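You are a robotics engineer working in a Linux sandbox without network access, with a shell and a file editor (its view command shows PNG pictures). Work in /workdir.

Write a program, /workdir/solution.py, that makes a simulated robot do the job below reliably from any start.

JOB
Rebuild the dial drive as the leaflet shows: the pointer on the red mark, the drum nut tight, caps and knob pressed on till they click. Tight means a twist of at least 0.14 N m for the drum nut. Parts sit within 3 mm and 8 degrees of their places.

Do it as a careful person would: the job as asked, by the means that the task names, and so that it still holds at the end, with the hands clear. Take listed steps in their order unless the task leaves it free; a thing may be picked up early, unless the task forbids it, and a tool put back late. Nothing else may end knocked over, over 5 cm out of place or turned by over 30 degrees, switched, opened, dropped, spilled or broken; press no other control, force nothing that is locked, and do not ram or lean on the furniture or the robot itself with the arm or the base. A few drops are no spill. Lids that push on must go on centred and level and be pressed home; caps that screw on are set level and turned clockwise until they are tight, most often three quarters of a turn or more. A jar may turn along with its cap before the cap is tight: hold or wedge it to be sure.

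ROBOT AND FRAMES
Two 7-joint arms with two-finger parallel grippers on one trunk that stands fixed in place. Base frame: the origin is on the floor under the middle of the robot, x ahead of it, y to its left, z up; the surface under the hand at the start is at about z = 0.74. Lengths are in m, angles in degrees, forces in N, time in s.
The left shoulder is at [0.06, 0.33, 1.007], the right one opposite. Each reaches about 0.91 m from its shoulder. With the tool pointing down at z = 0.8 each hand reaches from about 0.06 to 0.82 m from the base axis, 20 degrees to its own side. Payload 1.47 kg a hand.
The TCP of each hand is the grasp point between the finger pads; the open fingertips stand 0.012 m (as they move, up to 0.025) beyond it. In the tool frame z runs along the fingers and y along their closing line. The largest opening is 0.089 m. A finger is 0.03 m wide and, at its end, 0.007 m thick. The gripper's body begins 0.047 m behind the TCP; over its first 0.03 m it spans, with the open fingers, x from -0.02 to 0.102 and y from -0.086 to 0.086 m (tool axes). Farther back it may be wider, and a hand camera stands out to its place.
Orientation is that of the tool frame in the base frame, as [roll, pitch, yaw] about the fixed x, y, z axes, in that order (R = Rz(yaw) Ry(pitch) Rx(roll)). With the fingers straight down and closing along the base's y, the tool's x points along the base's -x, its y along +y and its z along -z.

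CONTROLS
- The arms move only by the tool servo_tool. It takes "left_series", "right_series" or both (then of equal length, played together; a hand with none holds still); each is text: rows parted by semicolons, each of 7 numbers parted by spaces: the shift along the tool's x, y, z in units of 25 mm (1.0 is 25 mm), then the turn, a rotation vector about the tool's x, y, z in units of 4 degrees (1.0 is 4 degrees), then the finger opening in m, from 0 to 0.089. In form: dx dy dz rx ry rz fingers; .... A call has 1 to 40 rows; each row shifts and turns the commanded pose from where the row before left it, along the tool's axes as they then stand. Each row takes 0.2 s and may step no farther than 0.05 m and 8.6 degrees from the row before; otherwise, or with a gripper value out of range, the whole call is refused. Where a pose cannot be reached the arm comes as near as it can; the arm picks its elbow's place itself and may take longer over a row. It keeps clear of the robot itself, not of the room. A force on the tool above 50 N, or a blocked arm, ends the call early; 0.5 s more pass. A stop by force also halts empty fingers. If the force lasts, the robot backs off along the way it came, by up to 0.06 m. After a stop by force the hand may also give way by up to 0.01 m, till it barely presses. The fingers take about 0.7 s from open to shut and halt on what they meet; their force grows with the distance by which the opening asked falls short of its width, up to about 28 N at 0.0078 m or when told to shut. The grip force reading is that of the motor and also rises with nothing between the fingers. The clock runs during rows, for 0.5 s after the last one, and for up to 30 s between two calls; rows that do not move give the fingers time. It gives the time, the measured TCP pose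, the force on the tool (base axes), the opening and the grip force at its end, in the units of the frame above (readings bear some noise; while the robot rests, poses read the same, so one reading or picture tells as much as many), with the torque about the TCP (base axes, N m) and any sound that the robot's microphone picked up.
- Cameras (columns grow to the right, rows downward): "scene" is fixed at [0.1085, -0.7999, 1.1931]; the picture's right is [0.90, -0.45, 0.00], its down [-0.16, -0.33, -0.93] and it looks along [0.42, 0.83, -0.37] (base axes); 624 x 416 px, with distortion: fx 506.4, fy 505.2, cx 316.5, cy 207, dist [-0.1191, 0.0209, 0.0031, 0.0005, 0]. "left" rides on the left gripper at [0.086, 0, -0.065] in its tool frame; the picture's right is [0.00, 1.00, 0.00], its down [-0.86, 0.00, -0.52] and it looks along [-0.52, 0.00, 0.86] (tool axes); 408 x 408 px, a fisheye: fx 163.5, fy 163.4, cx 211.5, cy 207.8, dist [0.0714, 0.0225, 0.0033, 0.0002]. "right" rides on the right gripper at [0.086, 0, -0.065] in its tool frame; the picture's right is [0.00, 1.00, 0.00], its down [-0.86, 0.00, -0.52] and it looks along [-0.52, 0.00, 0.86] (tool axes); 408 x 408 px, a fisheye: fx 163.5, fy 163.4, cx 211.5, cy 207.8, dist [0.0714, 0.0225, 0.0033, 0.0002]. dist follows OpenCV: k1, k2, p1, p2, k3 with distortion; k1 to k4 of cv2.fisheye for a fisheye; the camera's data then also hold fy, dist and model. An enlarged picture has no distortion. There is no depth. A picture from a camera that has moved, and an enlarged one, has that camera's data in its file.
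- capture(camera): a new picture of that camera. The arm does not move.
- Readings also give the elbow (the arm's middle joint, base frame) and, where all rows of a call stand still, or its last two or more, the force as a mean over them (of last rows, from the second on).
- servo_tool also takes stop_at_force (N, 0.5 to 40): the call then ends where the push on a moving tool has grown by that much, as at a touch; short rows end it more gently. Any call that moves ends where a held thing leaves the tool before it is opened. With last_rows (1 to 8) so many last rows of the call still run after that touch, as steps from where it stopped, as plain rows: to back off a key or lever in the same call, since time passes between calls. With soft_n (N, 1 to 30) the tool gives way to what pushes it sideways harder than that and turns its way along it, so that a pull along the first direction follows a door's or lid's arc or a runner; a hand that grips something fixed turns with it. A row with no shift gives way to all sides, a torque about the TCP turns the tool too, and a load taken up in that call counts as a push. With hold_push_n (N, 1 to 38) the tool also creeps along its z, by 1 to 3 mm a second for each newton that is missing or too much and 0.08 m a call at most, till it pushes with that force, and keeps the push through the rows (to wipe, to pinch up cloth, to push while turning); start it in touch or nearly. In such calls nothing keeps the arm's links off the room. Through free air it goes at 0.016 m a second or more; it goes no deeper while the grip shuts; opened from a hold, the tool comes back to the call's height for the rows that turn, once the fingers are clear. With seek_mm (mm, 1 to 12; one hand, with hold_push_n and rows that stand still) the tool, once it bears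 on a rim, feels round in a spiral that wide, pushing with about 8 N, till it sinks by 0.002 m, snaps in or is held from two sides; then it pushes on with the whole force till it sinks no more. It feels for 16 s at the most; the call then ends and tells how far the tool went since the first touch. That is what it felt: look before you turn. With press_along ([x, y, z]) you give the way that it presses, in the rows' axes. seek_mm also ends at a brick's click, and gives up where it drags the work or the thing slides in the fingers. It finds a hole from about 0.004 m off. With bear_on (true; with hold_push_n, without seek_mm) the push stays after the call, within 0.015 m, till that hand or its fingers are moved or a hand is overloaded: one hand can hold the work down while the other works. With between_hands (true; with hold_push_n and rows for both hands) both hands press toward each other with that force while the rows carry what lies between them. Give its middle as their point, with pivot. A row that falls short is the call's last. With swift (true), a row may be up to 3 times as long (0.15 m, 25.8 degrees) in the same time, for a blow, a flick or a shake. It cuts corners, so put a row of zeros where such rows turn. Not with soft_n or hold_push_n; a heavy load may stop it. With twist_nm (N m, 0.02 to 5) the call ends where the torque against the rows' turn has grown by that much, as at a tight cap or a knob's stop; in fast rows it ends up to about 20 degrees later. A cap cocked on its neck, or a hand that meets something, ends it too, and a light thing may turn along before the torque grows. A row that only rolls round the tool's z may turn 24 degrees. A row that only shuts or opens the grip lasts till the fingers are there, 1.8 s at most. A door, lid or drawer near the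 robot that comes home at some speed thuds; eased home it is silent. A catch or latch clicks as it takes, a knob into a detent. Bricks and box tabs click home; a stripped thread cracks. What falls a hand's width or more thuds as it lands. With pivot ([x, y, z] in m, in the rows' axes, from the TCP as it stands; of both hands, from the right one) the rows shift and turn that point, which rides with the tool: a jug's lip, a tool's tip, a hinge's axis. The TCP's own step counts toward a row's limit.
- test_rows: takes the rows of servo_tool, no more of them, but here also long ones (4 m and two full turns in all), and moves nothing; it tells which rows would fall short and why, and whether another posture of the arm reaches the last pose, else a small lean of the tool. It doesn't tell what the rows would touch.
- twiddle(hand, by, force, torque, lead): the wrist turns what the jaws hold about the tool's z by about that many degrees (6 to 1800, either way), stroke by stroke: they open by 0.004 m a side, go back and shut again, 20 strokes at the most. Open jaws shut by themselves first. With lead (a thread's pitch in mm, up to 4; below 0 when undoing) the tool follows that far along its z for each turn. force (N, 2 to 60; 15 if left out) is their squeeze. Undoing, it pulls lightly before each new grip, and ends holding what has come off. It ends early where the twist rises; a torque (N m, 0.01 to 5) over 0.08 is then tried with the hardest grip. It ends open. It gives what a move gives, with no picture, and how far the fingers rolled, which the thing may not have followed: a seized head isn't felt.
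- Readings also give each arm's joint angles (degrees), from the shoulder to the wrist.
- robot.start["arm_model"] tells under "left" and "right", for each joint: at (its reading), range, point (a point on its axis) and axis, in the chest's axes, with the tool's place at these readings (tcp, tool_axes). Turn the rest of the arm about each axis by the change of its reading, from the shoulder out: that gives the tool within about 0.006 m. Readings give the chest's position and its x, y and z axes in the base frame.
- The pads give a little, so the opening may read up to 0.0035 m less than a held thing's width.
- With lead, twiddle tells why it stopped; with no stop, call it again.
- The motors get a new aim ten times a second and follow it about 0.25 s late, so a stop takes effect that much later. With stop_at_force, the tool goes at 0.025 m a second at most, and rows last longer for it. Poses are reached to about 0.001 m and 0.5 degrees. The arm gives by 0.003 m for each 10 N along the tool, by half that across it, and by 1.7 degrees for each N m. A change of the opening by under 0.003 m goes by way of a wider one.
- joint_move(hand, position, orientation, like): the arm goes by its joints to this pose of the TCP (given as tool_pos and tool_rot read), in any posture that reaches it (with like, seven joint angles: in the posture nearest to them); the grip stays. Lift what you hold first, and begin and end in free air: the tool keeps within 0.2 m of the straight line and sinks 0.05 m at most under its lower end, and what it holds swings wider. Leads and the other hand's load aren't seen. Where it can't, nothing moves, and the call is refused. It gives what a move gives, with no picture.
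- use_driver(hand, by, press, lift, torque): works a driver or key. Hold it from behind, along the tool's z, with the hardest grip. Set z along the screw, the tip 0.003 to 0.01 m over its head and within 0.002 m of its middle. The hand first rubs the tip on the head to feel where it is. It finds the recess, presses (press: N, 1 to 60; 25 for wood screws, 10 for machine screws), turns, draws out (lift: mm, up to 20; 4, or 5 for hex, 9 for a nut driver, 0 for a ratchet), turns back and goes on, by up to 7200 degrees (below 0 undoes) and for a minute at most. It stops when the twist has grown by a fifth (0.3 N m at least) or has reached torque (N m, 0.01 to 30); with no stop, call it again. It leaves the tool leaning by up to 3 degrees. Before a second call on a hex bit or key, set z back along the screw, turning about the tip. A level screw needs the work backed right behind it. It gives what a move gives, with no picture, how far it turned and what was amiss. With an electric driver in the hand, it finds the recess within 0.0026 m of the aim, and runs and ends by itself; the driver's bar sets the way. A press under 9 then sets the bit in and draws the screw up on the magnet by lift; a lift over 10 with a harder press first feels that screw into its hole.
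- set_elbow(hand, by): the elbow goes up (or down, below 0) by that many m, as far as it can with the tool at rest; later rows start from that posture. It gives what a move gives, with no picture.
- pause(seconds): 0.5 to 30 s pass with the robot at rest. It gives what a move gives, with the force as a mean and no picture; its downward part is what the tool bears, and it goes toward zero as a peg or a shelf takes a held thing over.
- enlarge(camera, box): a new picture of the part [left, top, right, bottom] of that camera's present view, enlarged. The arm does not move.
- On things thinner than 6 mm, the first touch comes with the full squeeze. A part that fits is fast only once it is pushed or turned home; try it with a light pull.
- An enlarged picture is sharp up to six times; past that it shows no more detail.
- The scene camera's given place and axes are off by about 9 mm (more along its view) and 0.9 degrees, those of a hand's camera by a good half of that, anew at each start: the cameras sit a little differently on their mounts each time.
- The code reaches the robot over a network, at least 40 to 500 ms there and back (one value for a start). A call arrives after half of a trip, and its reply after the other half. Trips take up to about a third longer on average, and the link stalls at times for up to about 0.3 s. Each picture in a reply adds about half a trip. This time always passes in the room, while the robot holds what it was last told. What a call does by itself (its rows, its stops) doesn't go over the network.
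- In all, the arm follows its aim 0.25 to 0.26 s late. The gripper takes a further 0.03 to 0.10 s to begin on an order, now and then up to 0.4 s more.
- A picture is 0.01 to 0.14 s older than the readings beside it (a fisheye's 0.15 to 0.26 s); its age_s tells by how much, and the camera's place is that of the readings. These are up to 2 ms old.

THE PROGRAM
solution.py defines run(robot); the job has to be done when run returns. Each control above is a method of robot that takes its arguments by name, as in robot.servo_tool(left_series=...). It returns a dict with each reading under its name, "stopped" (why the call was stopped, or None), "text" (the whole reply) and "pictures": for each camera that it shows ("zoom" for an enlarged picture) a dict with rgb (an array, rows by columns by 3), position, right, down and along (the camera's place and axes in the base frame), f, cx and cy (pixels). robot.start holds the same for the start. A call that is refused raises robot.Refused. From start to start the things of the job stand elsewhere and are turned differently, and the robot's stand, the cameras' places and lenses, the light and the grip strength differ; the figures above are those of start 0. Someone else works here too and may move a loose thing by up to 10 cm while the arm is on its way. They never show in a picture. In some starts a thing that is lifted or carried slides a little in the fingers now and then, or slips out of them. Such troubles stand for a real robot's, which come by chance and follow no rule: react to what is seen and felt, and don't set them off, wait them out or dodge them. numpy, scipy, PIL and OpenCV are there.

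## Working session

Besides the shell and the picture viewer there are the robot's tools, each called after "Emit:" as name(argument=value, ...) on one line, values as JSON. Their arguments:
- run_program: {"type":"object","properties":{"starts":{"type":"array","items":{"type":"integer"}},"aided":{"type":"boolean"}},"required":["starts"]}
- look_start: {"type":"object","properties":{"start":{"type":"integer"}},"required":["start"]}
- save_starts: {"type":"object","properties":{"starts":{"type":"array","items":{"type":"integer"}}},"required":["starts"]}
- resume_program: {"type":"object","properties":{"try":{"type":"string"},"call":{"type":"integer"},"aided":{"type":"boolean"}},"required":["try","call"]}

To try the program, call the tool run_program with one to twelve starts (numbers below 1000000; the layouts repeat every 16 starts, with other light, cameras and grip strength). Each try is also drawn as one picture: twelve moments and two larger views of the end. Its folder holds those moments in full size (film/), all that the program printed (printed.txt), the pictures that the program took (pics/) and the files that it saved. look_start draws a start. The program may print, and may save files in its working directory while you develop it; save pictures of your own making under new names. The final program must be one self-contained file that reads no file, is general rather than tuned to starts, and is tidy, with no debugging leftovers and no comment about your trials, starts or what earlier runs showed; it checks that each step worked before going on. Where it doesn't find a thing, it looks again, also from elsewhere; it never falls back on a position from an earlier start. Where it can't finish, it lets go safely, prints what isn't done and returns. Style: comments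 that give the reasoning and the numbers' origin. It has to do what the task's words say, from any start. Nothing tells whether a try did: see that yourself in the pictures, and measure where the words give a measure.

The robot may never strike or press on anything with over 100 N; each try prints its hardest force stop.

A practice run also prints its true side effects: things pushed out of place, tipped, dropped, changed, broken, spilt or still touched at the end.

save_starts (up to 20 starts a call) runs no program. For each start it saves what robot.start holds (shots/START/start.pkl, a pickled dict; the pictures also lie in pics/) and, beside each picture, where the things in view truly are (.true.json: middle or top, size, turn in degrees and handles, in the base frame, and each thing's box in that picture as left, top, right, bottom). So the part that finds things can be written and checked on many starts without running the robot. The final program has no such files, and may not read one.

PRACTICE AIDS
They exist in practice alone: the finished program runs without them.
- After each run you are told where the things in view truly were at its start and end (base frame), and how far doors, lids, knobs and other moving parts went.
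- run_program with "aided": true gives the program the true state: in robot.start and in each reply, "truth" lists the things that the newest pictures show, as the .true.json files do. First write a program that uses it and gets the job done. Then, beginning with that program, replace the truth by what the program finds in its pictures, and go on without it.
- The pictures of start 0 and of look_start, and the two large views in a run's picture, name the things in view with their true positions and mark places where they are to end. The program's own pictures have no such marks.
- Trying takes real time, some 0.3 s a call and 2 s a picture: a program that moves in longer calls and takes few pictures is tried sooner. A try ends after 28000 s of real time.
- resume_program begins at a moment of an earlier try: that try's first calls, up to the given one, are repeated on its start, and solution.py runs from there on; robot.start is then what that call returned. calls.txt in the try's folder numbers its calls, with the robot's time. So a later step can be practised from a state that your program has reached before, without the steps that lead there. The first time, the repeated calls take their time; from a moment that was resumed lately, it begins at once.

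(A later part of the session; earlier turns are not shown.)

View /workdir/pics/m.png

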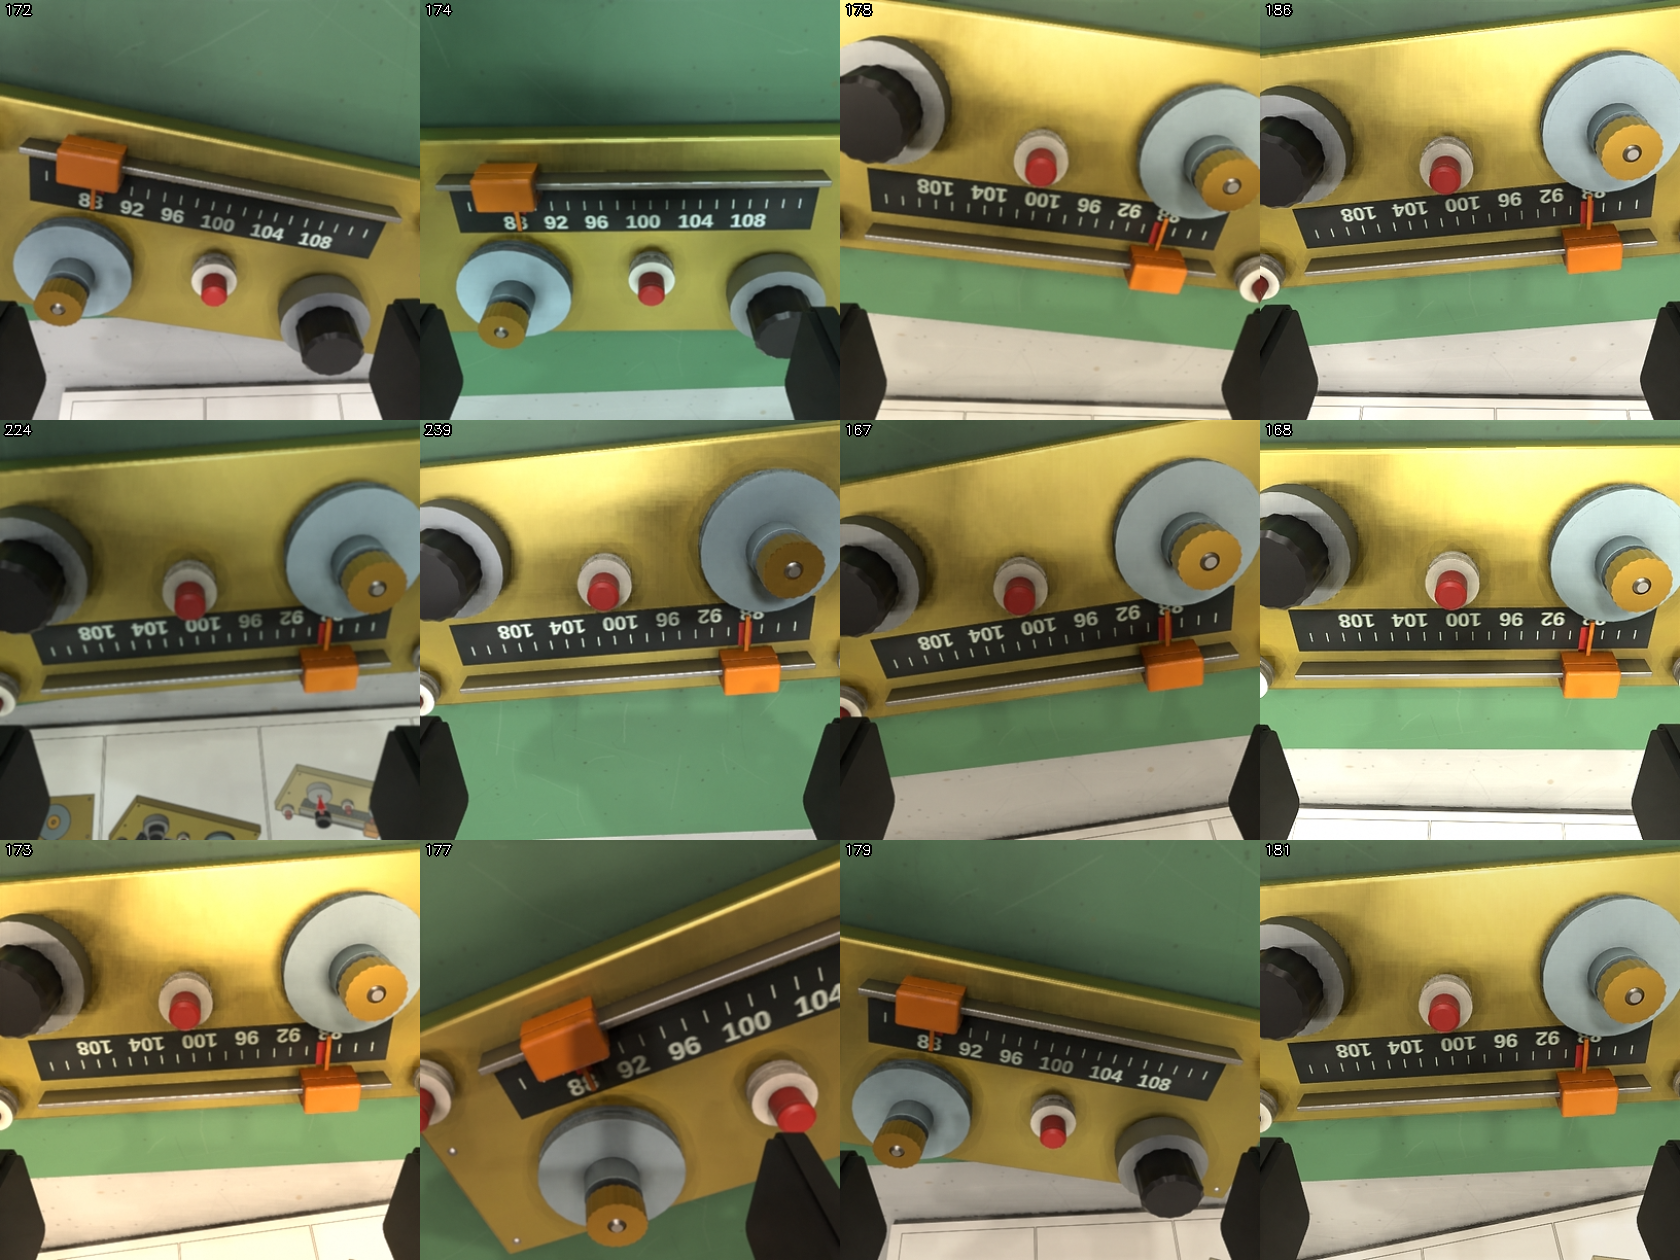

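```bash
cd /workdir; cmp solution.py dev/sol_057.py && cmp solution.py runs/058_start181/solution.py && echo "unchanged, same as tried"; sed -n 1,4p runs/058_start181/calls.txt; echo; grep -n -i "click" solution.py; echo; grep -n -i "tight\|twiddle" solution.py; echo; grep -n "open(\|truth\|pickle\|\.save(" solution.py; echo; grep -n "print(" solution.py
```

```text
unchanged, same as tried
1 1.2 s joint_move
2 3.3 s joint_move
3 4.8 s pause
4 5.2 s enlarge

1823:        """Put the load on its post or on the rail, and press it home if it is one that clicks."""
1859:            if not clicked(arm):  # the arm gives 0.3 mm a newton along the tool
1891:            if not clicked(arm):
1960:            heard = arm and clicked(arm)
2047:def clicked(arm):
2048:    return "snap" in arm.heard or "click" in arm.heard

1212:        self.tight, self.wide = (cv2.dilate(heights, cv2.getStructuringElement(cv2.MORPH_ELLIPSE, (size, size)))
1239:            tight, wide, loose = self.clearances(frames[some], fingers, self.tight, self.wide, self.clutter)
1242:            cost[some] += np.where((tight > 0.9 * MM) & (solid > 8 * MM) & (wrist > 0.11), 0, np.inf)
1243:            cost[some] += (np.maximum(3 * MM - tight, 0) / (3 * MM)) ** 2 + np.clip(-wide / 0.008, 0, 1)
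1267:            clearance = np.min(self.clearances(frame[None], fingers, self.tight, self.clutter))
1274:        room = distance_from(abs(self.tight) > MM)
1288:        heights = np.maximum(self.tight, self.clutter) - level
1919:    def tighten(self, step, nut):
1931:            reply = arm.note(arm.robot.twiddle(hand=arm.side, by=by, force=20, torque=torque, lead=1.0))
1965:                return self.tighten(step, seen), seen


2009:                print(f"{kind.name}: {trouble}; looking again")
2021:                print(f"{trouble}; trying again")
2056:        print(f"Stopped, as {why}.  Not fitted:", ", ".join(kind.name for kind in fitter.missing.elements()))
2060:        print(f"The hands could not be drawn back, as {why}.")
```

```bash
cd /workdir; sed -n 1850,2065p solution.py
```

```text
                left = self.lower(arm, hand, 5)
            self.still_holding(arm)
            if -4 * MM < left < entry - 3 * MM:  # any deeper, and it has gone down beside its post
                break
            arm.line(shift(z=entry + HOVER - left) @ arm.aim, 0.005, hold=1)
            lost = not lost
        else:
            raise Trouble(f"the {kind.name} does not go on")
        for force in (14, 24) if kind in (CAP, KNOB) else ():
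            if not clicked(arm):  # the arm gives 0.3 mm a newton along the tool
                arm.line(shift(z=-2 * MM - 0.3 * MM * force) @ arm.aim, 0.001, stop_at_force=force)
        self.let_go(arm)
        return True

    def best_frame(self, frames_for, gap, shifts=(0.02 * UP,), but=None):
        """The arm and hand frame that suit best at all these shifts, of those that the function offers each arm."""
        terrain, options = Terrain(self.bench, but), []
        for arm, handicap in self.choice_of_arms():
            frames = np.array(frames_for(arm))
            cost = np.max([terrain.cost(arm, shift(*way) @ frames, (gap,)) for way in shifts], 0) + handicap
            options.append((cost.min(), arm, frames[cost.argmin()]))
        cost, arm, frame = min(options, key=lambda option: option[0])
        if cost == np.inf:
            raise OutOfReach("neither hand has room there")
        return arm, frame

    def touch(self, arm, hand, force):
        """Come down with shut fingers, to about this hand frame, until they bear with the force."""
        arm.gap_asked = 0.0
        self.go(arm, shift(z=0.012) @ hand)
        arm.home_in(shift(z=0.012) @ hand, 0.7 * MM)
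        arm.heard = ""
        self.lower(arm, shift(z=-4 * MM) @ hand, force)

    def press(self, thing):
        """Press on a cap or the knob with the shut fingers."""
        top = apply(thing.pose, thing.shape.height * UP)
        arm, hand = self.best_frame(lambda arm: [tips_on(top, arm.yaw_for(top, roll), lean)
                                                 for lean in (0, 10, 20) for roll in (30, 60, 90)], 0.0)
        self.touch(arm, hand, 4)
        for force in (18, 32):
            if not clicked(arm):
                arm.line(shift(z=-2 * MM - 0.3 * MM * force) @ arm.aim, 0.001, stop_at_force=force)
        arm.line(shift(z=0.025) @ arm.aim, 0.008)
        arm.fingers(0.05)
        return arm

    def straddle(self, arm, hand, gap, kind):
        """Feel the way down until the open fingers stand on both sides of a part that is on the chassis."""
        above = shift(z=0.015) @ hand
        arm.gap_asked = gap
        self.go(arm, above)
        arm.home_in(above, 0.7 * MM)
        if arm.line(hand, 0.004, stop_at_force=6):
            raise Trouble(f"a finger met something beside the {kind.name}")
        arm.home_in(hand, 0.35 * MM)

    def centre(self, seat, slid):
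        """Slide the pointer along its rail onto the mark: pads that close on its ends push it to their middle."""
        point, gap = apply(seat, 12.5 * MM * UP), POINTER.width + SPARE + 2 * abs(slid)  # 3 mm above the rail
        frames = [hand_frame(point, heading(seat[:3, 1]) + half_turn, lean) @ shift(z=-fingertip(POINTER.width))
                  for half_turn in (0, 180) for lean in range(-20, 21, 10)]
        arm, hand = self.best_frame(lambda arm: frames, gap, (0 * UP, 0.02 * UP))
        self.straddle(arm, hand, gap, POINTER)
        arm.fingers(POINTER.width - 2 * MM)  # a squeeze of 7 N
        arm.fingers(gap)
        arm.line(shift(z=0.02) @ arm.aim, 0.008)
        return arm

    def tighten(self, step, nut):
        """Screw the nut down its thread of 1 mm pitch.  The twist builds up over the last 30 degrees, and the wrist
        reads it only to 0.05 N m.  So a stop at 0.2 N m shows that the nut is down, and a last pull of 0.3 N m,
        or all that the pads hold, puts it well past the 0.14 asked for."""
        down = False
        # Two rounds cover the 6 mm of thread.  Later ones ask for less, as a weak grip of 20 N slips at 0.2 N m.
        for stop_at in (0.2, 0.2, 0.18, 0.17) + (0.16,) * 5:
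            # The fingertips stay 2.5 mm above the knurl's lower edge, well clear of the drum's hub.
            point = np.r_[nut.pose[:2, 3], nut.pose[2, 3] + 6.5 * MM + fingertip(0.022)]
            arm, hand = self.best_frame(lambda arm: [arm.upright_at(point, 50)], 0.034)
            self.straddle(arm, hand, 0.034, NUT)
            by, torque = (150, 0.3) if down else (1800, stop_at)
            reply = arm.note(arm.robot.twiddle(hand=arm.side, by=by, force=20, torque=torque, lead=1.0))
            arm.aim = arm.pose
            arm.line(shift(z=0.02) @ arm.aim, 0.008)
            nut = self.examine(step, arm)
            if not nut:
                raise Trouble("the nut has come off its shaft")
            if down and seated(nut, self.seat(step)):
                return True
            down = "torque" in (reply["stopped"] or "") and seated(nut, self.seat(step))
        raise GiveUp("the nut does not screw down")

    def examine(self, step, arm=None):
        """The part on its seat, or None.  Unless one picture shows it well seated, the chassis is located anew,
        as pressing can shift it, and a second picture is taken from the side."""
        kind = step[0]
        point, radius = apply(self.seat(step), kind.middle), kind.radius + 0.02
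        views = [arm.look(point, radius) if arm else self.see(point, 0.17, radius)]
        self.glance_at_dial(views[0].arm, point)
        seen = self.check_seat(views, kind, self.seat(step))
        if not (seated(seen, self.seat(step)) or kind is NUT and seen and seen.evidence(views) > 0.6):
            self.locate_chassis()
            views.append(self.see(apply(self.seat(step), kind.middle), 0.17, radius, 70, unlike=views))
            seen = self.check_seat(views, kind, self.seat(step))
        return seen

    def finish(self, step, arm=None):
        """Check the part; press, slide or screw it home.  Returns whether it is fitted, and the part if it is there."""
        kind = step[0]
        for attempt in range(3):
            heard = arm and clicked(arm)
            seen, seat = self.examine(step, arm), self.seat(step)
            if not seen:
                break
            if kind is NUT:
                return self.tighten(step, seen), seen
            if seated(seen, seat) and (heard or attempt or kind not in (CAP, KNOB)):
                return True, seen
            slid = (inv(seat) @ seen.pose)[0, 3]
            if kind is POINTER and not attempt and seated(seen, seat @ shift(slid)):
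                with contextlib.suppress(OutOfReach):
                    arm = self.centre(seat, slid)
                    continue
            if attempt == 2 or np.linalg.norm((seen.pose - seat)[:2, 3]) > 1.8 * MM:
                break
            arm = self.press(seen)
        return False, seen

    def free_hands(self):
        for arm in list(self.out):
            if arm.load and arm.gap > arm.width - 4 * MM:
                self.set_down(arm)
            arm.load = None
            arm.fingers(max(arm.gap + SPARE, arm.gap_asked))
            arm.line(shift(z=0.03) @ arm.aim, 0.01)

    def do(self, step, in_doubt=False):
        """Fit one part.  After any trouble, take stock anew: the part may be on its seat, or anywhere."""
        kind = step[0]
        for _ in range(20):
            try:
                if in_doubt:
                    self.free_hands()
                    self.locate_chassis()
                    fitted, seen = self.finish(step)
                else:
                    arm, direct = self.pick(self.find(kind), self.seat(step))
                    if not (direct and self.insert(arm, step)):
                        self.set_down(arm)
                        continue
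                    fitted, seen = self.finish(step, arm)
                if fitted:
                    break
                if seen:
                    self.bench.loose.append(seen)  # to be taken off and put on anew
                else:
                    self.survey()
                in_doubt = False
            except (Trouble, self.robot.Refused) as trouble:
                print(f"{kind.name}: {trouble}; looking again")
                in_doubt = True
        else:
            raise GiveUp(f"the {kind.name} could not be fitted")
        self.bench.fitted.append(Thing(kind, self.seat(step)))
        self.missing[kind] -= 1

    def persist(self, action):
        for _ in range(3):
            try:
                return action()
            except (Trouble, self.robot.Refused) as trouble:
                print(f"{trouble}; trying again")
        raise GiveUp("three tries did not help")

    def rebuild(self):
        self.persist(self.get_bearings)
        self.persist(self.survey)
        steps = steps_of_leaflet(self.bench.chassis)
        for step in steps:
            self.do(step)
        # The pointer alone is not held by anything, and the fingers have since worked next to it.
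        self.bench.fitted = [thing for thing in self.bench.fitted if thing.shape is not POINTER]
        self.missing[POINTER] += 1
        self.do(next(step for step in steps if step[0] is POINTER), in_doubt=True)

    def withdraw(self):
        if self.bench:  # else the hands have never come down
            self.free_hands()
            for arm in sorted(self.arms, key=lambda arm: arm not in self.out):
                self.drive(arm, arm.ready)


def seated(thing, seat):
    """Within 1.8 mm and 5 degrees: the job allows 3 mm and 8 degrees, and the pictures err by up to 1 mm."""
    return bool(thing) and np.all(np.less(apart(thing.pose, seat), (1.8 * MM, 5)))


def clicked(arm):
    return "snap" in arm.heard or "click" in arm.heard


def run(robot):
    fitter = Fitter(robot)
    try:
        fitter.rebuild()
    except GiveUp as why:
        print(f"Stopped, as {why}.  Not fitted:", ", ".join(kind.name for kind in fitter.missing.elements()))
    try:
        fitter.persist(fitter.withdraw)
    except GiveUp as why:
        print(f"The hands could not be drawn back, as {why}.")
```

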